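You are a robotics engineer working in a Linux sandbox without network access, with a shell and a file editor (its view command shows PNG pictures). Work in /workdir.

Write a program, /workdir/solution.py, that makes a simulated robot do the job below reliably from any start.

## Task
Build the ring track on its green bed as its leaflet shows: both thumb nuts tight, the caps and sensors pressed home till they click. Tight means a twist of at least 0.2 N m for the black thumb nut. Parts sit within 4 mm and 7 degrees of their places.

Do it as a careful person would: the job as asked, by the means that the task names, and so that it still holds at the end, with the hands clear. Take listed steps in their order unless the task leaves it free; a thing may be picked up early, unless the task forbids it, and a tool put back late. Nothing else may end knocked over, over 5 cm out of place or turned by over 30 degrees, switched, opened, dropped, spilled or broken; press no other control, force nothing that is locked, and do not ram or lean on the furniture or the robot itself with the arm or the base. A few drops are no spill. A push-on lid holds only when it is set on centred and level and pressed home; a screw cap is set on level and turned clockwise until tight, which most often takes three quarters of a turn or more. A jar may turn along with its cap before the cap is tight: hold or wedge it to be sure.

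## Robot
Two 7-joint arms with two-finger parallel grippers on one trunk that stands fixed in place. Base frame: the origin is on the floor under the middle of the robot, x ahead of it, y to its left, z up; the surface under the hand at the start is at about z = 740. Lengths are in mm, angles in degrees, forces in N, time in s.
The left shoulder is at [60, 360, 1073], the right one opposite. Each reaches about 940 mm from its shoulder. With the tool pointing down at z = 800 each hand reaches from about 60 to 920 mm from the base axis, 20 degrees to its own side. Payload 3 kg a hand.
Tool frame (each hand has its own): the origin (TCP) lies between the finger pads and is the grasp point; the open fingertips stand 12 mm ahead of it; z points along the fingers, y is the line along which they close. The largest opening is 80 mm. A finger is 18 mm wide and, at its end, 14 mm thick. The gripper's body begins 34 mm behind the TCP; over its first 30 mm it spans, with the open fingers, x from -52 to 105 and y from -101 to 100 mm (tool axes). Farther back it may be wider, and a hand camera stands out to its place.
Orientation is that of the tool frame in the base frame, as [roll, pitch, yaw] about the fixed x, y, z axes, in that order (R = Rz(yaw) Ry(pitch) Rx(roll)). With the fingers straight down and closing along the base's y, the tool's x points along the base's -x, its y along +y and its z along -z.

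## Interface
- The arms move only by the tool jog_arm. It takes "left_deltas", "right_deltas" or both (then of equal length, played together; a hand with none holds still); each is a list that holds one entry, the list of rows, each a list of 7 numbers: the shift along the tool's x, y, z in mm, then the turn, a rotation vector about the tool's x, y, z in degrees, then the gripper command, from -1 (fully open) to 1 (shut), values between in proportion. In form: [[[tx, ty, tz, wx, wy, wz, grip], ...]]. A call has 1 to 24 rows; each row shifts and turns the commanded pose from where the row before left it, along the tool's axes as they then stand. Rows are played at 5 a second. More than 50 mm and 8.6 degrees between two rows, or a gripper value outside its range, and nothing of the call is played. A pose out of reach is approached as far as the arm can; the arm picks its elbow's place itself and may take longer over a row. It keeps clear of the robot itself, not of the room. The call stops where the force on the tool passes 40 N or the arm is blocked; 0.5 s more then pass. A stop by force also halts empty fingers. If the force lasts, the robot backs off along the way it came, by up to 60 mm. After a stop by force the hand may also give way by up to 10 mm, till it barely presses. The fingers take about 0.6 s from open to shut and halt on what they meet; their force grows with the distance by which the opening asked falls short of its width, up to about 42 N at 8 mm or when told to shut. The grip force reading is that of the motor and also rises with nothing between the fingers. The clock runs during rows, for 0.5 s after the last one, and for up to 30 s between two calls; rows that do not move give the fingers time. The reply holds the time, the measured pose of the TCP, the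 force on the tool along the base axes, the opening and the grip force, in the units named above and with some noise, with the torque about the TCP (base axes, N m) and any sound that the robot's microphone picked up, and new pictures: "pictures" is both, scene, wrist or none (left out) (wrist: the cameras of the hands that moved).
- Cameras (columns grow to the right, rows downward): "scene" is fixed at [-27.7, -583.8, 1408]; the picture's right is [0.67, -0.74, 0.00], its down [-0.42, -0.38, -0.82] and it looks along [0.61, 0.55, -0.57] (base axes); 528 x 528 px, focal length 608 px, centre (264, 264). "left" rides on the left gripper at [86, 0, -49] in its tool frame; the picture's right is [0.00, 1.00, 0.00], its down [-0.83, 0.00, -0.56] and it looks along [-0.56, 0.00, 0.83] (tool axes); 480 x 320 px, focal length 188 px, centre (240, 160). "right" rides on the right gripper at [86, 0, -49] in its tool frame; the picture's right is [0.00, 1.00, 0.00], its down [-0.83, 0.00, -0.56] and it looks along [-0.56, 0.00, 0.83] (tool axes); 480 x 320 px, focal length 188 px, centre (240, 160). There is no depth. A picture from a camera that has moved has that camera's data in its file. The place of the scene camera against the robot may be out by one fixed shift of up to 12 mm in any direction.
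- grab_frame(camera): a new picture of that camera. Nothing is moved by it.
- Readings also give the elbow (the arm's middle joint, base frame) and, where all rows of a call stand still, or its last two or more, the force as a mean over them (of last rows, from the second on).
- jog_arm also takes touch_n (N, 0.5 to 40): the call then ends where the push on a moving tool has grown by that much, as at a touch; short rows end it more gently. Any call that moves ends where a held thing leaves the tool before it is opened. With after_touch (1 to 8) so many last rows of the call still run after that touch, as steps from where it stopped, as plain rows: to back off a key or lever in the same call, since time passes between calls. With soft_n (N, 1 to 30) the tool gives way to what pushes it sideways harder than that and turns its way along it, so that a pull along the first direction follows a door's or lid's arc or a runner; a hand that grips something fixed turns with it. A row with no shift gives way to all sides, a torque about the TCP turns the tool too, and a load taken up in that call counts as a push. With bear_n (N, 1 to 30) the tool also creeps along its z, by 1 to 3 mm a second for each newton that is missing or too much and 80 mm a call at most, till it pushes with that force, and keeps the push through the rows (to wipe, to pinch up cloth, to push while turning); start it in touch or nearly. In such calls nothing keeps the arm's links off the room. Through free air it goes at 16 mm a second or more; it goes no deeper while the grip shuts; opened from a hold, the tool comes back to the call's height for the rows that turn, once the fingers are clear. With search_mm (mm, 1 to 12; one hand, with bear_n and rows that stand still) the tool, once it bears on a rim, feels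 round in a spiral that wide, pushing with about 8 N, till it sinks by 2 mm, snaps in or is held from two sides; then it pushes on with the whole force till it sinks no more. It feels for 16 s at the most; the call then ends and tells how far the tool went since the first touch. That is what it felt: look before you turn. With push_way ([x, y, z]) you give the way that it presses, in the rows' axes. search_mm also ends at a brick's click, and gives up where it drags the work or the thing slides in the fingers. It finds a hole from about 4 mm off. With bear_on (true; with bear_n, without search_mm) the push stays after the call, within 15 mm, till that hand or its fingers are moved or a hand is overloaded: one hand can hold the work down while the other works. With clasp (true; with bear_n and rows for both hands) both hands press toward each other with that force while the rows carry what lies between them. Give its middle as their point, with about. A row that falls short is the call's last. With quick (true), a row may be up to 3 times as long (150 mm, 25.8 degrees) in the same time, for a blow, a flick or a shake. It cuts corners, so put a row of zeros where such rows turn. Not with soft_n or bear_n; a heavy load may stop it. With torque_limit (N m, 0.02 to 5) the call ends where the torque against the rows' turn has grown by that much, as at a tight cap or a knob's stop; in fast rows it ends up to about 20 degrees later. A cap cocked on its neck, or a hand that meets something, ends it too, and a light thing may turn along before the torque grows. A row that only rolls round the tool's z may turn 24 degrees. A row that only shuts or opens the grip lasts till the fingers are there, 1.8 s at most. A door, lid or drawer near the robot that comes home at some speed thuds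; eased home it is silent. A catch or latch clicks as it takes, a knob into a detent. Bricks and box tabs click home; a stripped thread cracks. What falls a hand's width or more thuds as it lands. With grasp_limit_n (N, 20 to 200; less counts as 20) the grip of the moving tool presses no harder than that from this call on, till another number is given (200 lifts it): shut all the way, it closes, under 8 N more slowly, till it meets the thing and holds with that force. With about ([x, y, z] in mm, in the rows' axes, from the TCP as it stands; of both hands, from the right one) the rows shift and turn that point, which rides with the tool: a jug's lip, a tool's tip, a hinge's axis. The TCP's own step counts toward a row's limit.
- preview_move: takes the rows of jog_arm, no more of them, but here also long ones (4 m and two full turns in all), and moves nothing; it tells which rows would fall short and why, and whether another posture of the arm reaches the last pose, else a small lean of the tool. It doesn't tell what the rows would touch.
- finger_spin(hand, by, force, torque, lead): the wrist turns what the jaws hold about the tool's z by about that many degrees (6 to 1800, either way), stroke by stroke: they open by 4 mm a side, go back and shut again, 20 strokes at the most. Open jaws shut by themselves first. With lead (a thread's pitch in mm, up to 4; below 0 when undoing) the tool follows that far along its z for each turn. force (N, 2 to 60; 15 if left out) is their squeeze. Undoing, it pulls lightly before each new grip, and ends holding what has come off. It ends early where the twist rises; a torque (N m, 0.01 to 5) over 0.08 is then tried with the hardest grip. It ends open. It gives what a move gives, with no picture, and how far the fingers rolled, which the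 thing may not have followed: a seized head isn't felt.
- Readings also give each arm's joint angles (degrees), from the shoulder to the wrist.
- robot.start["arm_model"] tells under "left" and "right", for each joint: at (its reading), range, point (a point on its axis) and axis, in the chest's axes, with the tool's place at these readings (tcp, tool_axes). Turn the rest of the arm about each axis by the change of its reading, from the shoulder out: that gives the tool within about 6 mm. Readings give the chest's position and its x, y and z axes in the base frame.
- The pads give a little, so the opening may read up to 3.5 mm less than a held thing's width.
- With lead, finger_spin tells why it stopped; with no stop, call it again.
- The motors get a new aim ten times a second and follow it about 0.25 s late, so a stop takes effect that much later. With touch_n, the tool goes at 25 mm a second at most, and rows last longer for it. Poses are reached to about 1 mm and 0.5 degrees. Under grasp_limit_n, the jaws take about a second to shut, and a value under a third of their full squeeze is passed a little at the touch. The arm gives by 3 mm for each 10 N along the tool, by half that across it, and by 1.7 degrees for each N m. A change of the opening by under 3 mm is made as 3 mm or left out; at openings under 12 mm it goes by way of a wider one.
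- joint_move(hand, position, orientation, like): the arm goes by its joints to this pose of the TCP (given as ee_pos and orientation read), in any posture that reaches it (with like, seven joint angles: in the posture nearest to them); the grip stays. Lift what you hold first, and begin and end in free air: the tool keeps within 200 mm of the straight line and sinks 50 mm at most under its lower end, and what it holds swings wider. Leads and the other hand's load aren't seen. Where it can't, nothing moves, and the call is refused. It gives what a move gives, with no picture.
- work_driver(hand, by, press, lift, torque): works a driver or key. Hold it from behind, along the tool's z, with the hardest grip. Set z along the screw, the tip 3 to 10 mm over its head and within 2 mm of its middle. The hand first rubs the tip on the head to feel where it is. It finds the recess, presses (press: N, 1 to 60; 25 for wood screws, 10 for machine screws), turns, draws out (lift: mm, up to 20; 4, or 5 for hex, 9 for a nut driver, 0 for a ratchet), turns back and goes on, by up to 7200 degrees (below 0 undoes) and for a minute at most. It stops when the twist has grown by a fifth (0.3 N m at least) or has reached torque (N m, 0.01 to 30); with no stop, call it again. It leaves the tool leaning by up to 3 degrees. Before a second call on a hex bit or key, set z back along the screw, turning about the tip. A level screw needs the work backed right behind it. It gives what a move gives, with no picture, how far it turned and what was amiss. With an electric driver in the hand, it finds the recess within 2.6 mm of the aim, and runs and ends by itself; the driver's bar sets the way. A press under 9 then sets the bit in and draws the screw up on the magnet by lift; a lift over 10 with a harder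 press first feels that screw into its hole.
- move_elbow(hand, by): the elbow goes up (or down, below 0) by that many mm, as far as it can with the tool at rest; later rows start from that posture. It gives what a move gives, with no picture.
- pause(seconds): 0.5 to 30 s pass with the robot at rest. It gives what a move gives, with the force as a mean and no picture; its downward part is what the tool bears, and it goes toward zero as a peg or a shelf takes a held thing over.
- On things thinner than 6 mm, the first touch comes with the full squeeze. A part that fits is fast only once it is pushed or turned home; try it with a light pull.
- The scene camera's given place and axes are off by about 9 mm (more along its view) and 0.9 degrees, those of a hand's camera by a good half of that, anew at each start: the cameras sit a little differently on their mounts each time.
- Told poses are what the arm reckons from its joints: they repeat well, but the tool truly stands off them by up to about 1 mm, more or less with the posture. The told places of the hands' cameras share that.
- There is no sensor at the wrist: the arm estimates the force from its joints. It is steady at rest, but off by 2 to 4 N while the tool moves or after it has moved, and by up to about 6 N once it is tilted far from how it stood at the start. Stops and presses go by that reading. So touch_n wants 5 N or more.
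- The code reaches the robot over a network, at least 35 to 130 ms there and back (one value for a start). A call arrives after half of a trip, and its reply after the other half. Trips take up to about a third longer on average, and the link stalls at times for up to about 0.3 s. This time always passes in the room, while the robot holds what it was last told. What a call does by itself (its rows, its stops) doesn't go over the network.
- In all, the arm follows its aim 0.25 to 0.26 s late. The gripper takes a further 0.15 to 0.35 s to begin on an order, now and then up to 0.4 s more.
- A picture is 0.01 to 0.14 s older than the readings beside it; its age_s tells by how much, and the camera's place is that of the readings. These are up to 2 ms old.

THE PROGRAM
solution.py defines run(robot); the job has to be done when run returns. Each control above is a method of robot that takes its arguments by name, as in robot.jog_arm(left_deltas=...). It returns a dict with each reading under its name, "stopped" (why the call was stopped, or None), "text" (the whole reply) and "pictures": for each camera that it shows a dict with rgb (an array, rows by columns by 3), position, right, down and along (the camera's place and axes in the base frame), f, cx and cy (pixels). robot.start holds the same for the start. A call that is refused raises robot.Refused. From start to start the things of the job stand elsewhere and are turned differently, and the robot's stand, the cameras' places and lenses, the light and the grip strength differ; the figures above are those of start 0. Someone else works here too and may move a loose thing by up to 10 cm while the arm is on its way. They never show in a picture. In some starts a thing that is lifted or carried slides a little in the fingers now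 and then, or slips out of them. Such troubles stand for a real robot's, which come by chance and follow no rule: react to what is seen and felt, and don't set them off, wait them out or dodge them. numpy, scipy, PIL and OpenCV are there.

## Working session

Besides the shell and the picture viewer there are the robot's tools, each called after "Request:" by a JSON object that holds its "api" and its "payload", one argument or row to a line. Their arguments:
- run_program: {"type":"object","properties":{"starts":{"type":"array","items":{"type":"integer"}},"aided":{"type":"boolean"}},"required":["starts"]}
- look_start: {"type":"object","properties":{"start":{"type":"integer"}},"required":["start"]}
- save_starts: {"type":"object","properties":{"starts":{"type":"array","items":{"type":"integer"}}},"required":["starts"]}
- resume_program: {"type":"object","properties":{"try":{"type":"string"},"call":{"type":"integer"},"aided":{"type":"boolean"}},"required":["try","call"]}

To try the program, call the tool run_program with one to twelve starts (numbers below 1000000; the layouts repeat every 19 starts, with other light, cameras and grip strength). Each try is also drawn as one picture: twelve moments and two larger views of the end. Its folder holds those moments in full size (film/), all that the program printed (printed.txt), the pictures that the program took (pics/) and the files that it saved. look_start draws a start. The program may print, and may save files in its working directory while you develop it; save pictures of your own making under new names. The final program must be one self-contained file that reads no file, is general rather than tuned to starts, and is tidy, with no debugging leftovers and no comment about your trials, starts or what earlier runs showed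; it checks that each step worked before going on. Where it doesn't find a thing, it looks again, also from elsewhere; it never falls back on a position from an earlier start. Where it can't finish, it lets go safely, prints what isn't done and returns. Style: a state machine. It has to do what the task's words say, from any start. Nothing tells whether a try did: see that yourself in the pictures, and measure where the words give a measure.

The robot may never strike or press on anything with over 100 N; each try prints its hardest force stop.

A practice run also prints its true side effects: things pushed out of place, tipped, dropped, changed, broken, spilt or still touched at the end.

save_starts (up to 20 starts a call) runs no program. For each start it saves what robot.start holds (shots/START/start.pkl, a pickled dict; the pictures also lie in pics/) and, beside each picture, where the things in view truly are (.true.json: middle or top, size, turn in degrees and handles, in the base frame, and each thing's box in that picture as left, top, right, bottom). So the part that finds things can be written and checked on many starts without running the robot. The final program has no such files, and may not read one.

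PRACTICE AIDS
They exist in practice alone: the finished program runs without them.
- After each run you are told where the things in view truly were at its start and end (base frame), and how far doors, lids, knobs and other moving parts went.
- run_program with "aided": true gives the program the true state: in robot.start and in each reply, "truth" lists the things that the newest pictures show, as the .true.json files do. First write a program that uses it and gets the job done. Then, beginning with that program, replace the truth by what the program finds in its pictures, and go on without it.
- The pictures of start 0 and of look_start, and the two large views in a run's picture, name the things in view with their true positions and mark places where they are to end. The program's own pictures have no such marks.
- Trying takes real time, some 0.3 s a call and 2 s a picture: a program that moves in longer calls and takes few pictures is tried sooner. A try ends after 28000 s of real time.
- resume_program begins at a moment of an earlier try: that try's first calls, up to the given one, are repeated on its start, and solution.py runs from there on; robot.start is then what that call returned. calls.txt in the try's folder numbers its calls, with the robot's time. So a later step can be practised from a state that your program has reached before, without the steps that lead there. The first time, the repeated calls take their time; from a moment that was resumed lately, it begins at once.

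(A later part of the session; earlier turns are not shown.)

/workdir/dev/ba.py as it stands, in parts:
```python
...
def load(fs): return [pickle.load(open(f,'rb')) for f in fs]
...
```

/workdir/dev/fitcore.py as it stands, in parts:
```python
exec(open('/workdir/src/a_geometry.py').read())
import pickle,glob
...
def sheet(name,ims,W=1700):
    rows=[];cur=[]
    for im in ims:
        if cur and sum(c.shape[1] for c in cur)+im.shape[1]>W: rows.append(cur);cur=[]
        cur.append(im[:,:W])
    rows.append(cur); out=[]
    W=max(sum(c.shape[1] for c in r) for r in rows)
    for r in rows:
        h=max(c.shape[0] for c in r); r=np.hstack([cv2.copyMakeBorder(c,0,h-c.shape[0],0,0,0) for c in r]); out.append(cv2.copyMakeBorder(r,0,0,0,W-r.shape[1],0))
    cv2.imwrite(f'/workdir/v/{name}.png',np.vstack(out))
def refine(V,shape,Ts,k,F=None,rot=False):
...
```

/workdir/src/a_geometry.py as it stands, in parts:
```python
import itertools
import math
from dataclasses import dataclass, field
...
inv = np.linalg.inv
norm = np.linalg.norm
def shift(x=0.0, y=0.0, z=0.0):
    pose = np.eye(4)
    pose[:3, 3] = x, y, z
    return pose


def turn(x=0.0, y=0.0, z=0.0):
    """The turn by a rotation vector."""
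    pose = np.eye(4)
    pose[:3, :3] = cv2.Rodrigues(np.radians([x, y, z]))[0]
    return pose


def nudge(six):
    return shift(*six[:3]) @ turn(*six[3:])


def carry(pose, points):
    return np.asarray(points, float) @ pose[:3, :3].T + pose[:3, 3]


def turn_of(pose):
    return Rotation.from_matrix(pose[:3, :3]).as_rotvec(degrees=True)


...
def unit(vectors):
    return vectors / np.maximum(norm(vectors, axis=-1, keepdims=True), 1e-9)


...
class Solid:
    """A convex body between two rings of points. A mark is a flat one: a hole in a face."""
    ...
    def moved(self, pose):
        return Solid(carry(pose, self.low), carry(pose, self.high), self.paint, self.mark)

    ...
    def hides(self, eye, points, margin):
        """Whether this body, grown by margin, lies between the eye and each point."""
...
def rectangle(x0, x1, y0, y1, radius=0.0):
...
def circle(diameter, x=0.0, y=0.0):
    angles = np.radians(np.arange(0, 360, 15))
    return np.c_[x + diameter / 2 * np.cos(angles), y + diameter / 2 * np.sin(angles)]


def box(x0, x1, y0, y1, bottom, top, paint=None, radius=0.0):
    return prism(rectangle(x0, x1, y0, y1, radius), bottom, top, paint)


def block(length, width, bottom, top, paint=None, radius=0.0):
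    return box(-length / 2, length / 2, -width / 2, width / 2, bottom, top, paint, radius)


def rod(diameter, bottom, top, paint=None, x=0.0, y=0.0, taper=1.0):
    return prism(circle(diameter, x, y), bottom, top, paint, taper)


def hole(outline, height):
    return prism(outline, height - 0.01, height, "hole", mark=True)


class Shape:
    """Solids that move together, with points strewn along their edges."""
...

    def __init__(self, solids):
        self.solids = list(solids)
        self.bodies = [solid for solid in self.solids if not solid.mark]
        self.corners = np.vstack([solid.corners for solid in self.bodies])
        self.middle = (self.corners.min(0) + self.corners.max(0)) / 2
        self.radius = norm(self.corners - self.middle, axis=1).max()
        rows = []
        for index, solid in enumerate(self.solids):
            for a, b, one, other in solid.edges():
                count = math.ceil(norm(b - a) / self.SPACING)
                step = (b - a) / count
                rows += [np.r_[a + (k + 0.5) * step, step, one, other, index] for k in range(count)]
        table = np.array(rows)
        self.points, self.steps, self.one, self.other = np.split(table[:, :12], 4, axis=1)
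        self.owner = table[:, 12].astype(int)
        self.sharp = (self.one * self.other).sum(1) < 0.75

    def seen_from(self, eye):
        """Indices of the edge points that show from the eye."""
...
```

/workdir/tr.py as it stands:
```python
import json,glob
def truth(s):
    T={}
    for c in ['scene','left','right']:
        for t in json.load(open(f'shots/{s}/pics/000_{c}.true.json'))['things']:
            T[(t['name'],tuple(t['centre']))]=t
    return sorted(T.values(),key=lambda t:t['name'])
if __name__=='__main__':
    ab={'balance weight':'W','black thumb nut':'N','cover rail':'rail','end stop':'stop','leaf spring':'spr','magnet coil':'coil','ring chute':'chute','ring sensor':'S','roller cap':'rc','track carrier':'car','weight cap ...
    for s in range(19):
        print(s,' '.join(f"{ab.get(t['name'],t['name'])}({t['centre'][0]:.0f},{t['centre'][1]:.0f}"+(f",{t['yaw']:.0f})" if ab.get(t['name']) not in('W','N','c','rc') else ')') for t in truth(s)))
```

View /workdir/v/a.png

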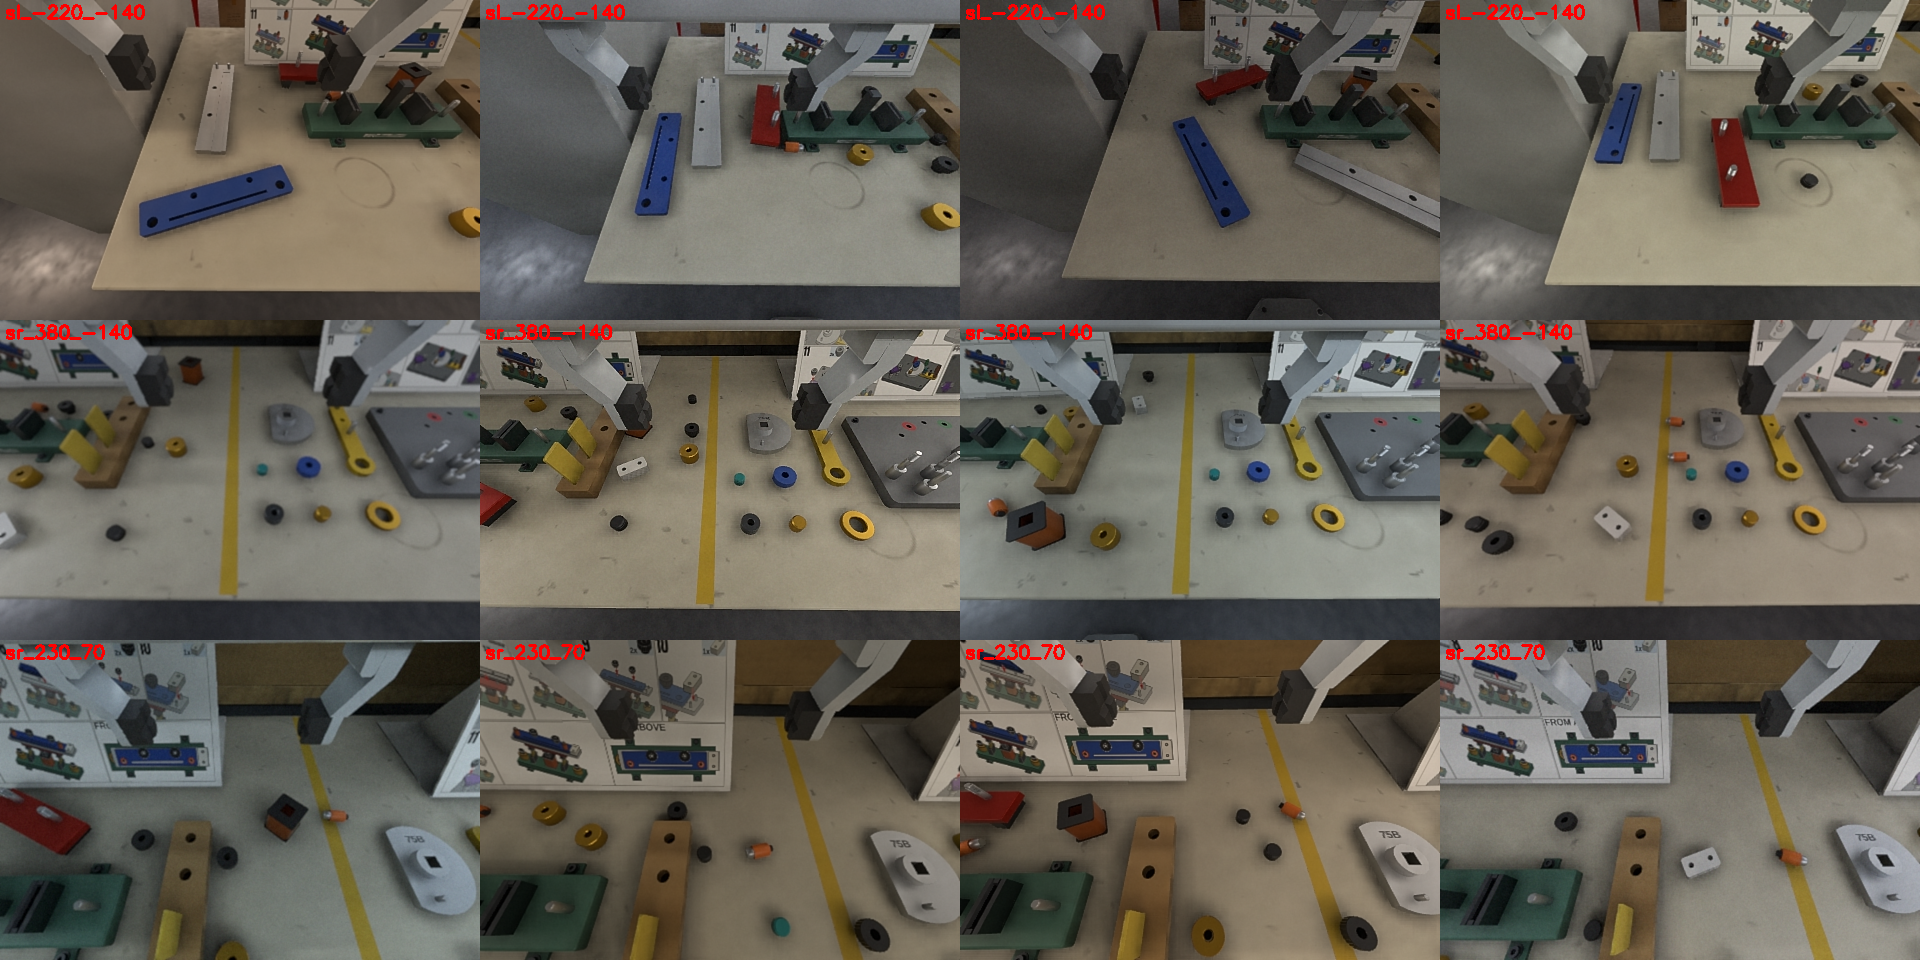

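```bash
cd /workdir; cat > src/b_models.py <<'E'
# ----------------------------------------------------------------------------------------------
# The kit, as its leaflet shows it. The bed's frame lies on the table under its middle: x along
# the bed to the right, y toward the leaflet.
# ----------------------------------------------------------------------------------------------

TABLE_Z = 740.0
SLANT = 12.0
SLANT_UP = turn(y=SLANT)[:3, 2]


def socket(x, base, length):
    """A slanted socket for a leaf spring that stands on a face (or hangs from it: length < 0)."""
    mouth = carry(shift(x, 0, base) @ turn(y=SLANT), block(14, 40.6, length - 1, length).high)
    foot = mouth - np.outer((mouth[:, 2] - base) / SLANT_UP[2], SLANT_UP)
    return Solid(foot, mouth, "dark") if length > 0 else Solid(mouth, foot, "dark")


BED = Shape([block(222.8, 62.8, 0, 18, "green", 4), block(14, 14, 18, 74.7, "dark"),
             rod(8, 18, 46, "steel", -94), rod(8, 18, 46, "steel", 94),
             socket(-60.8, 18, 28.8), socket(45.2, 18, 28.8)]
            + [box(x - 10, x + 10, y - 8.3, y + 8.3, 0, 3.3, "green")
               for x in (-70, 70) for y in (-39.7, 39.7)])
RACK = Shape([block(45, 186, 0, 22, "wood", 2), hole(circle(12, 0, 29), 22),
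              hole(circle(12, 0, 72), 22)])
COIL = Shape([block(38, 38, 0, 3, "dark"), block(34, 34, 3, 37, "copper", 4),
              block(38, 38, 37, 40, "dark"), hole(rectangle(-7.5, 7.5, -7.5, 7.5), 40)])
SPRING = Shape([block(3, 30, 0, 68, "yellow")])
WEIGHT = Shape([rod(29.2, 0, 18, "brass"), hole(circle(9), 18),
                hole(circle(9), 0).moved(turn(x=180))])
CAP = Shape([rod(18, 0, 13, "dark"), hole(circle(8), 0).moved(turn(x=180))])
CARRIER = Shape([block(139.4, 41.4, 18.3, 27.3, "red"), socket(-53, 18.3, -17.3),
                 socket(53, 18.3, -17.3), box(-17.6, 3.6, -12.5, 12.5, 4.5, 18.3, "dark"),
                 rod(8, 27.3, 54.5, "steel", -36, 10), rod(8, 27.3, 54.5, "steel", 36, 10)])


def through(outline, height):
    """The two mouths of a hole through a plate."""
    mirrored = (np.array(outline) * [1, -1])[::-1]
    return [hole(outline, height), hole(mirrored, 0).moved(turn(x=180))]


CHUTE = Shape([block(220, 44, 0, 9.6, "grey"), rod(6, 9.6, 20, "steel", 97.5, -12),
               rod(6, 9.6, 20, "steel", 97.5, 12)]
              + through(circle(8.2, -38, 10), 9.6) + through(circle(8.2, 34, 10), 9.6))
RAIL = Shape([block(184.4, 40, 0, 9, "blue", 3)]
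             + through(circle(8.2, -28.5, 10), 9) + through(circle(8.2, 43.5, 10), 9)
             + through(circle(11.6, -78.5, -8), 9) + through(circle(11.6, 78.5, -8), 9)
             + through(rectangle(-59.5, 59.5, -12.7, -9), 9))
NUT = Shape([rod(15, 0, 8, "dark"), rod(25.4, 8, 17.5, "dark")] + through(circle(8), 17.5))
STOP = Shape([block(22, 42, 0, 13.8, "white", 2)]
             + through(circle(6, 0, -12), 13.8) + through(circle(6, 0, 12), 13.8))
SENSOR = Shape([rod(11.8, 0, 8, "steel"), rod(15.6, 8, 28, "orange"), rod(7.4, 28, 33, "dark")])


E
cat > src/c_vision.py <<'E'
# ----------------------------------------------------------------------------------------------
# Pictures
# ----------------------------------------------------------------------------------------------

# Each paint's brightness, red and blue against the table's (logarithms): lowest and highest.
PAINTS = {
    "green": ((-1.6, 0.0), (-0.9, -0.2), (-0.25, 0.15)),
}


def finger_solids(width):
    tip = box(-9.5, 9.5, 0, 14, -10, 12)
    shank = Solid(box(-11, 11, 8, 28, -42, 0).low, box(-10, 10, 3, 15, -42, -5).high, None)
    return [solid.moved(turn(z=side) @ shift(y=width / 2))
            for side in (0, 180) for solid in (tip, shank)]


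def tones(rgb):
    logs = np.log(rgb + 6.0)
    return np.stack([np.log(rgb.mean(-1) + 6.0), logs[..., 0] - logs[..., 1],
                     logs[..., 2] - logs[..., 1]], -1)


def blur(image, sigma):
    return cv2.GaussianBlur(np.asarray(image, np.float32), (0, 0), sigma)


def read(image, pixels, interpolation=cv2.INTER_LINEAR):
    """The image's values at a two-dimensional array of pixels."""
    pixels = pixels.astype(np.float32)
    return cv2.remap(image, pixels[..., 0], pixels[..., 1], interpolation,
                     borderMode=cv2.BORDER_REPLICATE)


@dataclass
class Camera:
    """A hand camera: its pose on the tool, and the tone that the table has in it."""
    mount: np.ndarray
    table_tone: np.ndarray = None


class View:
    """A hand camera's picture with the pose that it was taken from."""

    def __init__(self, picture, camera, tool, width):
        self.rgb, self.camera, self.tool, self.width = picture["rgb"], camera, tool, width
        self.focal = picture["f"]
        self.centre = np.array([picture["cx"], picture["cy"]]) - 0.5
        self.size = np.array(self.rgb.shape[1::-1])
        self.soft = blur(self.rgb, 0.6)
        self._tones, self._open, self._paints = None, None, {}

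    @property
    def pose(self):
        return self.tool @ self.camera.mount

    def pixels(self, points):
        """Where points that are given in the camera's frame show."""
        return points[..., :2] / np.maximum(points[..., 2:], 1.0) * self.focal + self.centre

    def project(self, points):
        return self.pixels(carry(inv(self.pose), points))

    def ground(self, pixels, height):
        """Where the rays through these pixels meet a level."""
        flat = (np.asarray(pixels, float) - self.centre) / self.focal
        pose = self.pose
        rays = flat @ pose[:3, :2].T + pose[:3, 2]
        return pose[:3, 3] + rays * (height - pose[2, 3]) / np.minimum(rays[..., 2:], -1e-3)

    def outline(self, solid, pose):
        """The outline in the picture of a solid with that pose in the camera's frame."""
        corners = carry(pose, solid.corners)
        ahead, behind = corners[corners[:, 2] > 8], corners[corners[:, 2] <= 8]
        if len(ahead) and len(behind):
            a, b = ahead[:, None], behind[None]
            cuts = a + (b - a) * (a[..., 2:] - 8) / (a[..., 2:] - b[..., 2:])
            ahead = np.vstack([ahead, cuts.reshape(-1, 3)])
        if not len(ahead):
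            return np.full((3, 2), -10.0)
        return cv2.convexHull(self.pixels(ahead).astype(np.float32))[:, 0]

    def cover(self, bodies, grow=0):
        """The mask of what these (solid, pose) pairs cover."""
        mask = np.zeros(self.rgb.shape[:2], np.uint8)
        to_camera = inv(self.pose)
        for solid, pose in bodies:
            outline = self.outline(solid, to_camera @ pose)
            cv2.fillConvexPoly(mask, np.round(outline * 16).astype(np.int32), 1, shift=4)
        return cv2.dilate(mask, np.ones((2 * grow + 1,) * 2, np.uint8)) > 0

    @property
    def open(self):
        """The mask of what the hand itself doesn't hide."""
        if self._open is None:
            own = finger_solids(self.width) + [box(-22, 22, -101, 101, -100, -36)]
            self._open = ~self.cover([(solid, self.tool) for solid in own], 3)
            self._open[[0, -1]] = self._open[:, [0, -1]] = False
        return self._open

    @property
    def tones(self):
        """Each pixel's tone against that of the table around it."""
        if self._tones is None:
            tone = tones(self.soft) - self.camera.table_tone
            small = cv2.resize(tone, None, fx=0.25, fy=0.25, interpolation=cv2.INTER_AREA)
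            around = np.zeros_like(small)
            for spread, sigma in (((0.5, 0.04, 0.04), 16), ((0.25, 0.025, 0.025), 7)):
                weight = np.exp(-0.5 * (((small - around) / spread) ** 2).sum(-1))
                weight *= self.open[2::4, 2::4]
                around = ((blur(small * weight[..., None], sigma) + 0.01 * around)
                          / (blur(weight, sigma)[..., None] + 0.01))
            self._tones = (tone - cv2.resize(around, tuple(self.size))).astype(np.float32)
        return self._tones

    def paint(self, name):
        """How much each pixel looks like that paint, from 0 to 1."""
        if name not in self._paints:
            low, high = np.array(PAINTS[name], np.float32).T
            margin = np.minimum(self.tones - low, high - self.tones) / (high - low)
            self._paints[name] = np.clip(0.5 + 5 * margin.min(-1), 0, 1)
        return self._paints[name]

    def edge_points(self, shape, pose, screens=()):
        """The shape's visible edge points: indices, pixels, normals and weights.

        The pose is in the camera's frame; screens are (solid, pose) pairs that may hide it."""
        shown = shape.seen_from(inv(pose)[:3, 3])
        pixels = self.pixels(carry(pose, shape.points[shown]))
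        shown = shown[((pixels > 4) & (pixels < self.size - 5)).all(1)]
        shown = shown[carry(pose, shape.points[shown])[:, 2] > 15]
        for solid, place in [(s, self.tool) for s in finger_solids(self.width)] + list(screens):
            to_solid = inv(place) @ self.pose
            points = carry(to_solid @ pose, shape.points[shown])
            shown = shown[~solid.hides(to_solid[:3, 3], points, 1.0 if place is self.tool else -0.5)]
        pixels = self.pixels(carry(pose, shape.points[shown]))
        along = self.pixels(carry(pose, shape.points[shown] + shape.steps[shown])) - pixels
        weights = np.minimum(norm(along, axis=1) / 3, 1)
        return shown, pixels, unit(along)[:, ::-1] * [-1, 1], weights

    def find_edges(self, pixels, normals, reach):
        """How far along each normal the likeliest edge lies, and how distinct it is."""
        if not len(pixels):
            return np.zeros(0), np.zeros(0)
        steps = np.arange(-reach - 1, reach + 1.01, 0.5)
        line = pixels[:, None] + steps[:, None] * normals[:, None]
        along = (normals[:, ::-1] * [1.2, -1.2])[:, None]
        profile = sum(read(self.soft, line + k * along, cv2.INTER_CUBIC) for k in (-1, 0, 1)) / 3
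        slope = norm(profile[:, 2:] - profile[:, :-2], axis=2)
        steps, before, here, after = steps[2:-2], slope[:, :-2], slope[:, 1:-1], slope[:, 2:]
        score = np.minimum(here, 25) * np.exp(-(steps / reach) ** 2)
        score *= (here >= before) & (here > after)
        best = np.arange(len(pixels)), score.argmax(1)
        before, here, after = before[best], here[best], after[best]
        strength = np.clip((here - 2.5) / 8, 0, 1) * (score[best] > 0)
        peak = 0.25 * (before - after) / np.minimum(before - 2 * here + after, -1e-6)
        return np.where(strength > 0, steps[best[1]] + peak, 0), strength


def fit_edges(shots, place, spread, reaches=(4, 3, 2, 2, 1.5), screens=(), start=None):
    """Lay shapes on the edges in pictures.

    shots are (view, shape) pairs; place(x) gives each shape's pose in its camera's frame; spread
    tells how far from zero each x may be expected. Returns x and the share of edges found."""
    spread = np.array(spread, float)
    x = np.zeros(len(spread)) if start is None else start
    for reach in reaches:
        matches, weights, total = [], [], 1e-6
        for (view, shape), pose in zip(shots, place(x)):
            shown, pixels, normals, weight = view.edge_points(shape, pose, screens)
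            offsets, strength = view.find_edges(pixels, normals, reach)
            matches.append((view, shape.points[shown], pixels + offsets[:, None] * normals, normals))
            weights.append(weight * strength)
            total += weight.sum()
        weights = np.concatenate(weights)

        def misses(values):
            return np.concatenate([((view.pixels(carry(pose, points)) - found) * normals).sum(1)
                                   for (view, points, found, normals), pose
                                   in zip(matches, place(values))])

        miss = misses(x)
        slopes = np.array([(misses(x + d) - miss) / 1e-3 for d in np.eye(len(x)) * 1e-3]).T
        step = np.zeros(len(x))
        for scale in (reach / 2, reach / 3, reach / 4, reach / 4):
            weight = weights / (1 + ((miss + slopes @ step) / scale) ** 2) ** 2
            step = -np.linalg.solve(slopes.T @ (slopes * weight[:, None]) + np.diag(spread ** -2),
                                    slopes.T @ (weight * miss) + x / spread ** 2)
        x = x + step
    return x, (weights * (np.abs(miss + slopes @ step) < 0.8)).sum() / total


class Grid:
    """A level map of the table, on which what several pictures show is laid together."""

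    def __init__(self, frame, low, high, cell):
        self.frame, self.low, self.cell = frame, np.array(low, float), cell
        self.x, self.y = np.meshgrid(*(np.arange(a, b, cell) for a, b in zip(low, high)))

    def points(self, height):
        return carry(self.frame, np.stack([self.x, self.y, np.full(self.x.shape, height)], -1))

    def place(self, column, row, yaw=0.0):
        return self.frame @ shift(*(self.low + self.cell * np.array([column, row]))) @ turn(z=yaw)

    def gather(self, views, images, height, masks=None):
        """The images' mean on the level at that height, near and steep views counting most."""
        points = self.points(height)
        total, weights = np.zeros(self.x.shape), np.zeros(self.x.shape)
        for view, image, mask in zip(views, images, masks or [view.open for view in views]):
            pixels = view.project(points)
            sight = view.pose[:3, 3] - points
            weight = read(mask.astype(np.float32), pixels)
            weight = weight * (200 * sight[..., 2] / (sight ** 2).sum(-1)) ** 2
            total += weight * read(image, pixels)
            weights += weight
        return (total / (weights + 0.01)).astype(np.float32)

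    def best_rectangle(self, shares, length, width, yaws):
        """The pose of the rectangle that stands out most on a map, and by how much."""
        half = math.ceil((math.hypot(length, width) / 2 + 12) / self.cell)
        cells = np.stack(np.meshgrid(*[np.arange(-half, half + 1) * self.cell] * 2), -1)
        best = (-1.0, None)
        for yaw in yaws:
            beyond = (np.abs(cells @ turn(z=yaw)[:2, :2]) - [length / 2, width / 2]).max(-1)
            inside, rim = beyond < 0, (beyond > 2) & (beyond < 12)
            kernel = (inside / inside.sum() - rim / rim.sum()).astype(np.float32)
            scores = cv2.filter2D(shares, -1, kernel, borderType=cv2.BORDER_CONSTANT)
            _, score, _, (column, row) = cv2.minMaxLoc(scores)
            best = max(best, (score, self.place(column, row, yaw)), key=lambda pair: pair[0])
        return best


def learn_table_tone(views, frame, low, high):
    """Take the table's tone in a camera from what its pictures show of that patch."""
    points = Grid(frame, low, high, 6).points(0)
    seen = []
    for view in views:
        pixels = view.project(points)
        seen.append(read(tones(view.soft), pixels)[read(view.open.astype(np.float32), pixels) > 0.9])
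    views[0].camera.table_tone = np.median(np.vstack(seen), 0)


def find_bed(views):
    """The bed's rough pose, or None."""
    grid = Grid(shift(z=TABLE_Z), (250, -500), (1050, 500), 4)
    green = grid.gather(views, [view.paint("green") for view in views], 15)
    score, pose = grid.best_rectangle(green, 226, 68, range(-130, -49, 4))
    return pose if score > 0.3 else None


def calibrate(views, bed):
    """Find how the camera sits on the tool from its pictures of the bare bed.

    Returns the camera's mount, the bed's pose and the share of edges found."""
    mount = views[0].camera.mount
    spread = np.array([5, 5, 5, 0.5, 0.5, 0.5, 15, 15, 1, 4.0])

    def bed_at(x):
        return bed @ shift(*x[6:9]) @ turn(z=x[9])

    def place(x):
        return [inv(view.tool @ mount @ nudge(x[:6])) @ bed_at(x) for view in views]

    outlines = []
    for view in views:
        outline = copy.copy(view)
        outline.soft = np.dstack([blur(view.paint("green") * 120, 1.5)] * 3)
        outlines.append((outline, BED_OUTLINE))
    x, _ = fit_edges(outlines, place, spread, (24, 20, 16, 12, 9, 6))
    x, share = fit_edges([(view, BED) for view in views], place, spread,
                         (5, 4, 3, 3, 2, 2, 1.5), start=x)
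    return mount @ nudge(x[:6]), bed_at(x), share


E
python3 - <<'E'
import re
p='/workdir/src/a_geometry.py'; s=open(p).read()
s=s.replace("import itertools\n","import copy\nimport itertools\n")
s=s.replace("    def __init__(self, solids):\n        self.solids","    def __init__(self, solids, creases=True):\n        self.solids").replace("self.sharp = (self.one * self.other).sum(1) < 0.75","self.sharp = creases & ((self.one * self.other).sum(1) < 0.75)")
open(p,'w').write(s)
p='/workdir/src/b_models.py'; s=open(p).read()
s=s.replace("RACK = Shape","BED_OUTLINE = Shape([solid for solid in BED.solids if solid.paint == \"green\"], creases=False)\nRACK = Shape")
open(p,'w').write(s)
E
cat > dev/off.py <<'E'
import os; os.environ['OMP_NUM_THREADS']='1'; os.environ['OPENBLAS_NUM_THREADS']='1'
import glob,pickle,sys,time,json
for f in sorted(glob.glob('/workdir/src/[a-y]_*.py')): exec(compile(open(f).read(),f,'exec'))
sys.path.insert(0,'/workdir'); os.chdir('/workdir')
from tr import truth
np.set_printoptions(suppress=True,linewidth=170,precision=2)
MOUNT=np.eye(4); MOUNT[:3,:3]=Rotation.from_euler('xyz',[-34.2,0,90],degrees=True).as_matrix(); MOUNT[:3,3]=[86,0,-49]
def loadview(f,cam):
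    p=pickle.load(open(f,'rb')); T=np.eye(4); T[:3,:3]=p['tR']; T[:3,3]=p['tp']; v=View(p,cam,T,p['w']); v.name=f.split('/')[-1][:-4]; v.truth=p.get('truth'); return v
def true_bed(s):
    sp=max([t for t in truth(s%19) if t['name']=='leaf spring'],key=lambda t:t['centre'][0]); return shift(sp['centre'][0]+22,sp['centre'][1]+180,740)@turn(z=-90)
def draw(v,items,sc=3,crop=True,gamma=.75,pad=8,label=None):
    im=(255*(v.rgb[:,:,::-1]/255.)**gamma).astype(np.uint8); im=cv2.resize(im,None,fx=sc,fy=sc,interpolation=cv2.INTER_CUBIC); U=[np.zeros((0,2))]
    for shape,T in items:
        i,u,n,w=v.edge_points(shape,inv(v.pose)@T); U.append(u)
        for q in (u+.5)*sc-.5: cv2.circle(im,tuple((q*16).astype(int)),8,(255,0,255),-1,cv2.LINE_AA,4)
    U=np.vstack(U)
    if crop and len(U):
        a=(np.maximum(U.min(0)-pad,0)*sc).astype(int); b=((U.max(0)+pad)*sc).astype(int); im=im[a[1]:b[1],a[0]:b[0]]
    im=np.ascontiguousarray(im[::-1,::-1]); cv2.putText(im,v.name if label is None else label,(3,12),0,.45,(0,0,255),1)
    return im
def sheet(name,ims,W=1700):
    rows=[];cur=[]
    for im in ims:
        if cur and sum(c.shape[1] for c in cur)+im.shape[1]>W: rows.append(cur);cur=[]
        cur.append(im[:,:W])
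    rows.append(cur); out=[]
    W=max(sum(c.shape[1] for c in r) for r in rows)
    for r in rows:
        h=max(c.shape[0] for c in r); r=np.hstack([cv2.copyMakeBorder(c,0,h-c.shape[0],0,0,0) for c in r]); out.append(cv2.copyMakeBorder(r,0,0,0,W-r.shape[1],0))
    cv2.imwrite(f'/workdir/v/{name}.png',np.vstack(out))
E
cat > dev/t_cal.py <<'E'
exec(open('/workdir/dev/off.py').read())
out={}
for s in range(95,105):
    R=f'runs/006_start{s}/'; cams={k:Camera(MOUNT) for k in 'lr'}; t0=time.time()
    V=[loadview(R+f'i{k}.pkl',cams[k]) for k in 'lr']
    for v in V: learn_table_tone([v],shift(z=740),(450,-250),(750,250))
    bed=find_bed(V); B=true_bed(s); print(s,'rough',(inv(B)@bed)[:2,3],turn_of(inv(B)@bed)[2])
    for k in 'lr':
        V=[loadview(f,cams[k]) for f in sorted(glob.glob(R+f'k{k}?.pkl'))]; t=cams[k].table_tone
        learn_table_tone(V,bed,(-200,-150),(200,130))
        m,b,q=calibrate(V,bed); d=inv(MOUNT)@m
        print('  ',k,d[:3,3],turn_of(d),'bed',(inv(B)@b)[:3,3],turn_of(inv(B)@b)[2].round(2),round(q,2),t,cams[k].table_tone,round(time.time()-t0,1))
        out[s,k]=(m,b,cams[k].table_tone)
pickle.dump(out,open('dev/cal006.pkl','wb'))
E
python3 dev/t_cal.py
```

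```text
95 rough [2. 0.] 0.0
   l [-1.98  0.63  8.29] [ 0.2   0.11 -0.07] bed [-0.21  0.16  1.34] -0.24 0.74 [ 4.56  0.12 -0.21] [ 4.48  0.12 -0.21] 0.5
   r [-3.22 -4.3   4.49] [0.11 0.51 0.61] bed [-0.57  0.05  1.02] 0.28 0.73 [ 4.55  0.1  -0.19] [ 4.53  0.1  -0.19] 1.0
96 rough [  2. -10.] 0.0
   l [ -1.41   2.69 -12.03] [-0.27 -0.01 -0.28] bed [-0.35 -0.78  0.25] -0.23 0.77 [ 4.67  0.01 -0.08] [ 4.58  0.01 -0.09] 0.5
   r [ 2.73 -2.22 -6.97] [-0.06  0.46  0.02] bed [-0.56  0.13  1.15] 0.45 0.76 [ 4.76  0.03 -0.08] [ 4.66  0.02 -0.08] 1.0
97 rough [4. 0.] 0.0
   l [-2.21 -0.09 -7.33] [ 0.39 -0.03 -0.43] bed [-0.11 -0.28  0.4 ] -0.02 0.75 [ 4.44  0.06 -0.13] [ 4.32  0.06 -0.13] 0.6
   r [-0.26 -0.15  3.62] [0.02 0.69 0.15] bed [-0.4  -0.53  0.45] 0.08 0.76 [ 4.52  0.08 -0.16] [ 4.48  0.08 -0.15] 1.0
98 rough [  4. -10.] 0.0
   l [ 2.19  1.91 -4.13] [ 0.1  -0.07 -0.26] bed [-0.15  0.04  0.67] -0.02 0.76 [ 4.84  0.05 -0.16] [ 4.58  0.05 -0.16] 0.5
   r [-0.05  1.38 -1.1 ] [-0.1  -0.04 -0.18] bed [-0.23 -0.22  0.18] 0.0 0.78 [ 4.59  0.03 -0.12] [ 4.47  0.03 -0.12] 0.9
99 rough [  8. -10.] 0.0
   l [4.48 0.39 2.39] [-0.38  0.34  0.09] bed [ 0.71 -0.89  0.84] -0.08 0.75 [ 4.71  0.   -0.07] [ 4.48  0.   -0.07] 0.5
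   r [ 3.66 -5.19  0.09] [ 0.13  0.24 -0.37] bed [-0.61 -0.28  1.05] 0.31 0.61 [ 4.77  0.01 -0.08] [ 4.46  0.01 -0.08] 0.9
100 rough [  8. -16.] 0.0
   l [  1.77   1.98 -10.44] [-0.13 -0.14  0.15] bed [-1.29 -0.39  0.11] 0.06 0.69 [ 4.53  0.05 -0.16] [ 4.51  0.05 -0.15] 0.5
   r [-0.17  3.46 -5.12] [-0.48  0.65 -0.04] bed [-0.36 -1.1  -0.4 ] -0.03 0.81 [ 4.48  0.07 -0.16] [ 4.43  0.06 -0.16] 0.9
101 rough [ 4. -2.] 0.0
   l [ 5.18  0.07 -5.34] [ 0.37 -0.06  0.1 ] bed [0.22 1.07 0.57] -0.16 0.61 [ 4.61 -0.   -0.08] [ 4.44 -0.01 -0.08] 0.5
   r [ -5.33   0.23 -11.54] [0.17 0.13 0.13] bed [0.05 0.15 0.74] 0.08 0.76 [ 4.49 -0.02 -0.08] [ 4.53 -0.02 -0.08] 0.9
102 rough [-6. -6.] 0.0
   l [-2.04 -0.26  2.21] [0.01 0.01 0.15] bed [-0.73  0.02  1.09] 0.02 0.64 [ 4.6   0.06 -0.13] [ 4.34  0.06 -0.13] 0.5
   r [-8.05 -1.62 -0.55] [-0.21 -0.49 -0.05] bed [-0.16 -0.27  0.67] 0.09 0.71 [ 4.62  0.08 -0.14] [ 4.36  0.08 -0.14] 0.9
103 rough [ 4. -8.] 0.0
   l [-0.42  6.1   2.41] [ 0.25  0.7  -0.06] bed [-0.06  0.31  1.01] -0.18 0.7 [ 4.49  0.04 -0.1 ] [ 4.44  0.04 -0.11] 0.5
   r [-7.26  1.47 -5.54] [-0.29  0.02  0.36] bed [0.   0.11 0.59] 0.09 0.63 [ 4.48 -0.06 -0.05] [ 4.44 -0.05 -0.06] 0.9
104 rough [ -2. -10.] 0.0
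   l [-0.93  0.78 -7.88] [-0.14  0.09 -0.09] bed [0.13 0.07 1.04] 0.08 0.83 [ 4.62  0.08 -0.17] [ 4.49  0.07 -0.17] 0.5
   r [-4.59 -0.84 -0.31] [-0.48 -0.24 -0.36] bed [-0.65 -0.57  0.71] 0.17 0.7 [ 4.47  0.08 -0.18] [ 4.36  0.07 -0.18] 0.9
```

```bash
cd /workdir && ls && wc src/* dev/*.py && cat src/a_geometry.py
```

```text
dev
pics
runs
sheet.py
shots
show.py
solution.py
src
start0
tr.py
v
  181   762  6484 src/a_geometry.py
   55   397  3066 src/b_models.py
  275  1572 13070 src/c_vision.py
   38   126  2210 dev/ba.py
   55   154  2692 dev/base.py
  111   424  7354 dev/fitcore.py
    7    26   745 dev/m1.py
   31   123  2031 dev/off.py
   14    43   829 dev/t_cal.py
  767  3627 38481 total
import copy
import itertools
import math
from dataclasses import dataclass, field

import cv2
import numpy as np
from scipy import ndimage
from scipy.spatial.transform import Rotation

# ----------------------------------------------------------------------------------------------
# Poses (4 x 4 matrices, mm and degrees)
# ----------------------------------------------------------------------------------------------

UP = np.array([0.0, 0.0, 1.0])
inv = np.linalg.inv
norm = np.linalg.norm


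def shift(x=0.0, y=0.0, z=0.0):
    pose = np.eye(4)
    pose[:3, 3] = x, y, z
    return pose


def turn(x=0.0, y=0.0, z=0.0):
    """The turn by a rotation vector."""
    pose = np.eye(4)
    pose[:3, :3] = cv2.Rodrigues(np.radians([x, y, z]))[0]
    return pose


def nudge(six):
    return shift(*six[:3]) @ turn(*six[3:])


def carry(pose, points):
    return np.asarray(points, float) @ pose[:3, :3].T + pose[:3, 3]


def turn_of(pose):
    return Rotation.from_matrix(pose[:3, :3]).as_rotvec(degrees=True)


def heading(vector):
    return math.degrees(math.atan2(vector[1], vector[0]))


def wrap(angle, period=360.0):
    return (angle + period / 2) % period - period / 2


def angle_between(a, b):
    return math.degrees(math.atan2(norm(np.cross(a, b)), np.dot(a, b)))


def unit(vectors):
    return vectors / np.maximum(norm(vectors, axis=-1, keepdims=True), 1e-9)


def gap(a, b):
    """Distance and angle between two poses."""
    return norm(a[:3, 3] - b[:3, 3]), norm(turn_of(inv(a) @ b))


# ----------------------------------------------------------------------------------------------
# Shapes
# ----------------------------------------------------------------------------------------------

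class Solid:
    """A convex body between two rings of points. A mark is a flat one: a hole in a face."""

    def __init__(self, low, high, paint, mark=False):
        self.low, self.high, self.paint, self.mark = low, high, paint, mark
        self.corners = np.vstack([low, high])
        cap = np.cross(low[len(low) // 3] - low[0], low[-(len(low) // 3)] - low[0])
        sides = np.cross(np.roll(low, -1, 0) - low, high - low)
        self.normals = unit(np.vstack([sides, -cap, cap]))
        self.offsets = (self.normals * np.vstack([low, low[0], high[0]])).sum(1)

    def moved(self, pose):
        return Solid(carry(pose, self.low), carry(pose, self.high), self.paint, self.mark)

    def edges(self):
        """Each edge as its two ends and the normals of its two faces."""
        count = len(self.low)
        for i in range(count):
            after = (i + 1) % count
            if self.mark:
                yield self.high[i], self.high[after], self.normals[-1], self.normals[-1] * 0.5
                continue
            yield self.high[i], self.high[after], self.normals[i], self.normals[-1]
            yield self.low[i], self.low[after], self.normals[i], self.normals[-2]
            yield self.low[i], self.high[i], self.normals[i], self.normals[(i - 1) % count]

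    def distance(self, points):
        """A lower bound of the points' distance; below zero inside."""
        return (points @ self.normals.T - self.offsets).max(1)

    def hides(self, eye, points, margin):
        """Whether this body, grown by margin, lies between the eye and each point."""
        outside = self.normals @ eye - self.offsets - margin
        rate = (points - eye) @ self.normals.T
        rate[np.abs(rate) < 1e-9] = 1e-9
        crossing = -outside / rate
        enter = np.where(rate < 0, crossing, 0).max(1)
        leave = np.where(rate > 0, crossing, 1).min(1)
        return enter < leave


def prism(outline, bottom, top, paint, taper=1.0, mark=False):
    outline = np.array(outline, float)
    middle = outline.mean(0)
    upper = middle + (outline - middle) * taper
    level = np.ones(len(outline))
    return Solid(np.c_[outline, bottom * level], np.c_[upper, top * level], paint, mark)


def rectangle(x0, x1, y0, y1, radius=0.0):
    corners = [(x1 - radius, y1 - radius), (x0 + radius, y1 - radius),
               (x0 + radius, y0 + radius), (x1 - radius, y0 + radius)]
    if not radius:
        return corners
    return [(x + radius * math.cos(a), y + radius * math.sin(a))
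            for k, (x, y) in enumerate(corners)
            for a in np.radians(90 * k + np.arange(0, 91, 30))]


def circle(diameter, x=0.0, y=0.0):
    angles = np.radians(np.arange(0, 360, 15))
    return np.c_[x + diameter / 2 * np.cos(angles), y + diameter / 2 * np.sin(angles)]


def box(x0, x1, y0, y1, bottom, top, paint=None, radius=0.0):
    return prism(rectangle(x0, x1, y0, y1, radius), bottom, top, paint)


def block(length, width, bottom, top, paint=None, radius=0.0):
    return box(-length / 2, length / 2, -width / 2, width / 2, bottom, top, paint, radius)


def rod(diameter, bottom, top, paint=None, x=0.0, y=0.0, taper=1.0):
    return prism(circle(diameter, x, y), bottom, top, paint, taper)


def hole(outline, height):
    return prism(outline, height - 0.01, height, "hole", mark=True)


class Shape:
    """Solids that move together, with points strewn along their edges."""

    SPACING = 2.0

    def __init__(self, solids, creases=True):
        self.solids = list(solids)
        self.bodies = [solid for solid in self.solids if not solid.mark]
        self.corners = np.vstack([solid.corners for solid in self.bodies])
        self.middle = (self.corners.min(0) + self.corners.max(0)) / 2
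        self.radius = norm(self.corners - self.middle, axis=1).max()
        rows = []
        for index, solid in enumerate(self.solids):
            for a, b, one, other in solid.edges():
                count = math.ceil(norm(b - a) / self.SPACING)
                step = (b - a) / count
                rows += [np.r_[a + (k + 0.5) * step, step, one, other, index] for k in range(count)]
        table = np.array(rows)
        self.points, self.steps, self.one, self.other = np.split(table[:, :12], 4, axis=1)
        self.owner = table[:, 12].astype(int)
        self.sharp = creases & ((self.one * self.other).sum(1) < 0.75)

    def seen_from(self, eye):
        """Indices of the edge points that show from the eye."""
        sight = eye - self.points
        one, other = (self.one * sight).sum(1) > 0, (self.other * sight).sum(1) > 0
        shown = np.flatnonzero((one ^ other) | (one & other & self.sharp))
        for solid in self.bodies:
            shown = shown[~solid.hides(eye, self.points[shown], -0.1)]
        return shown
```

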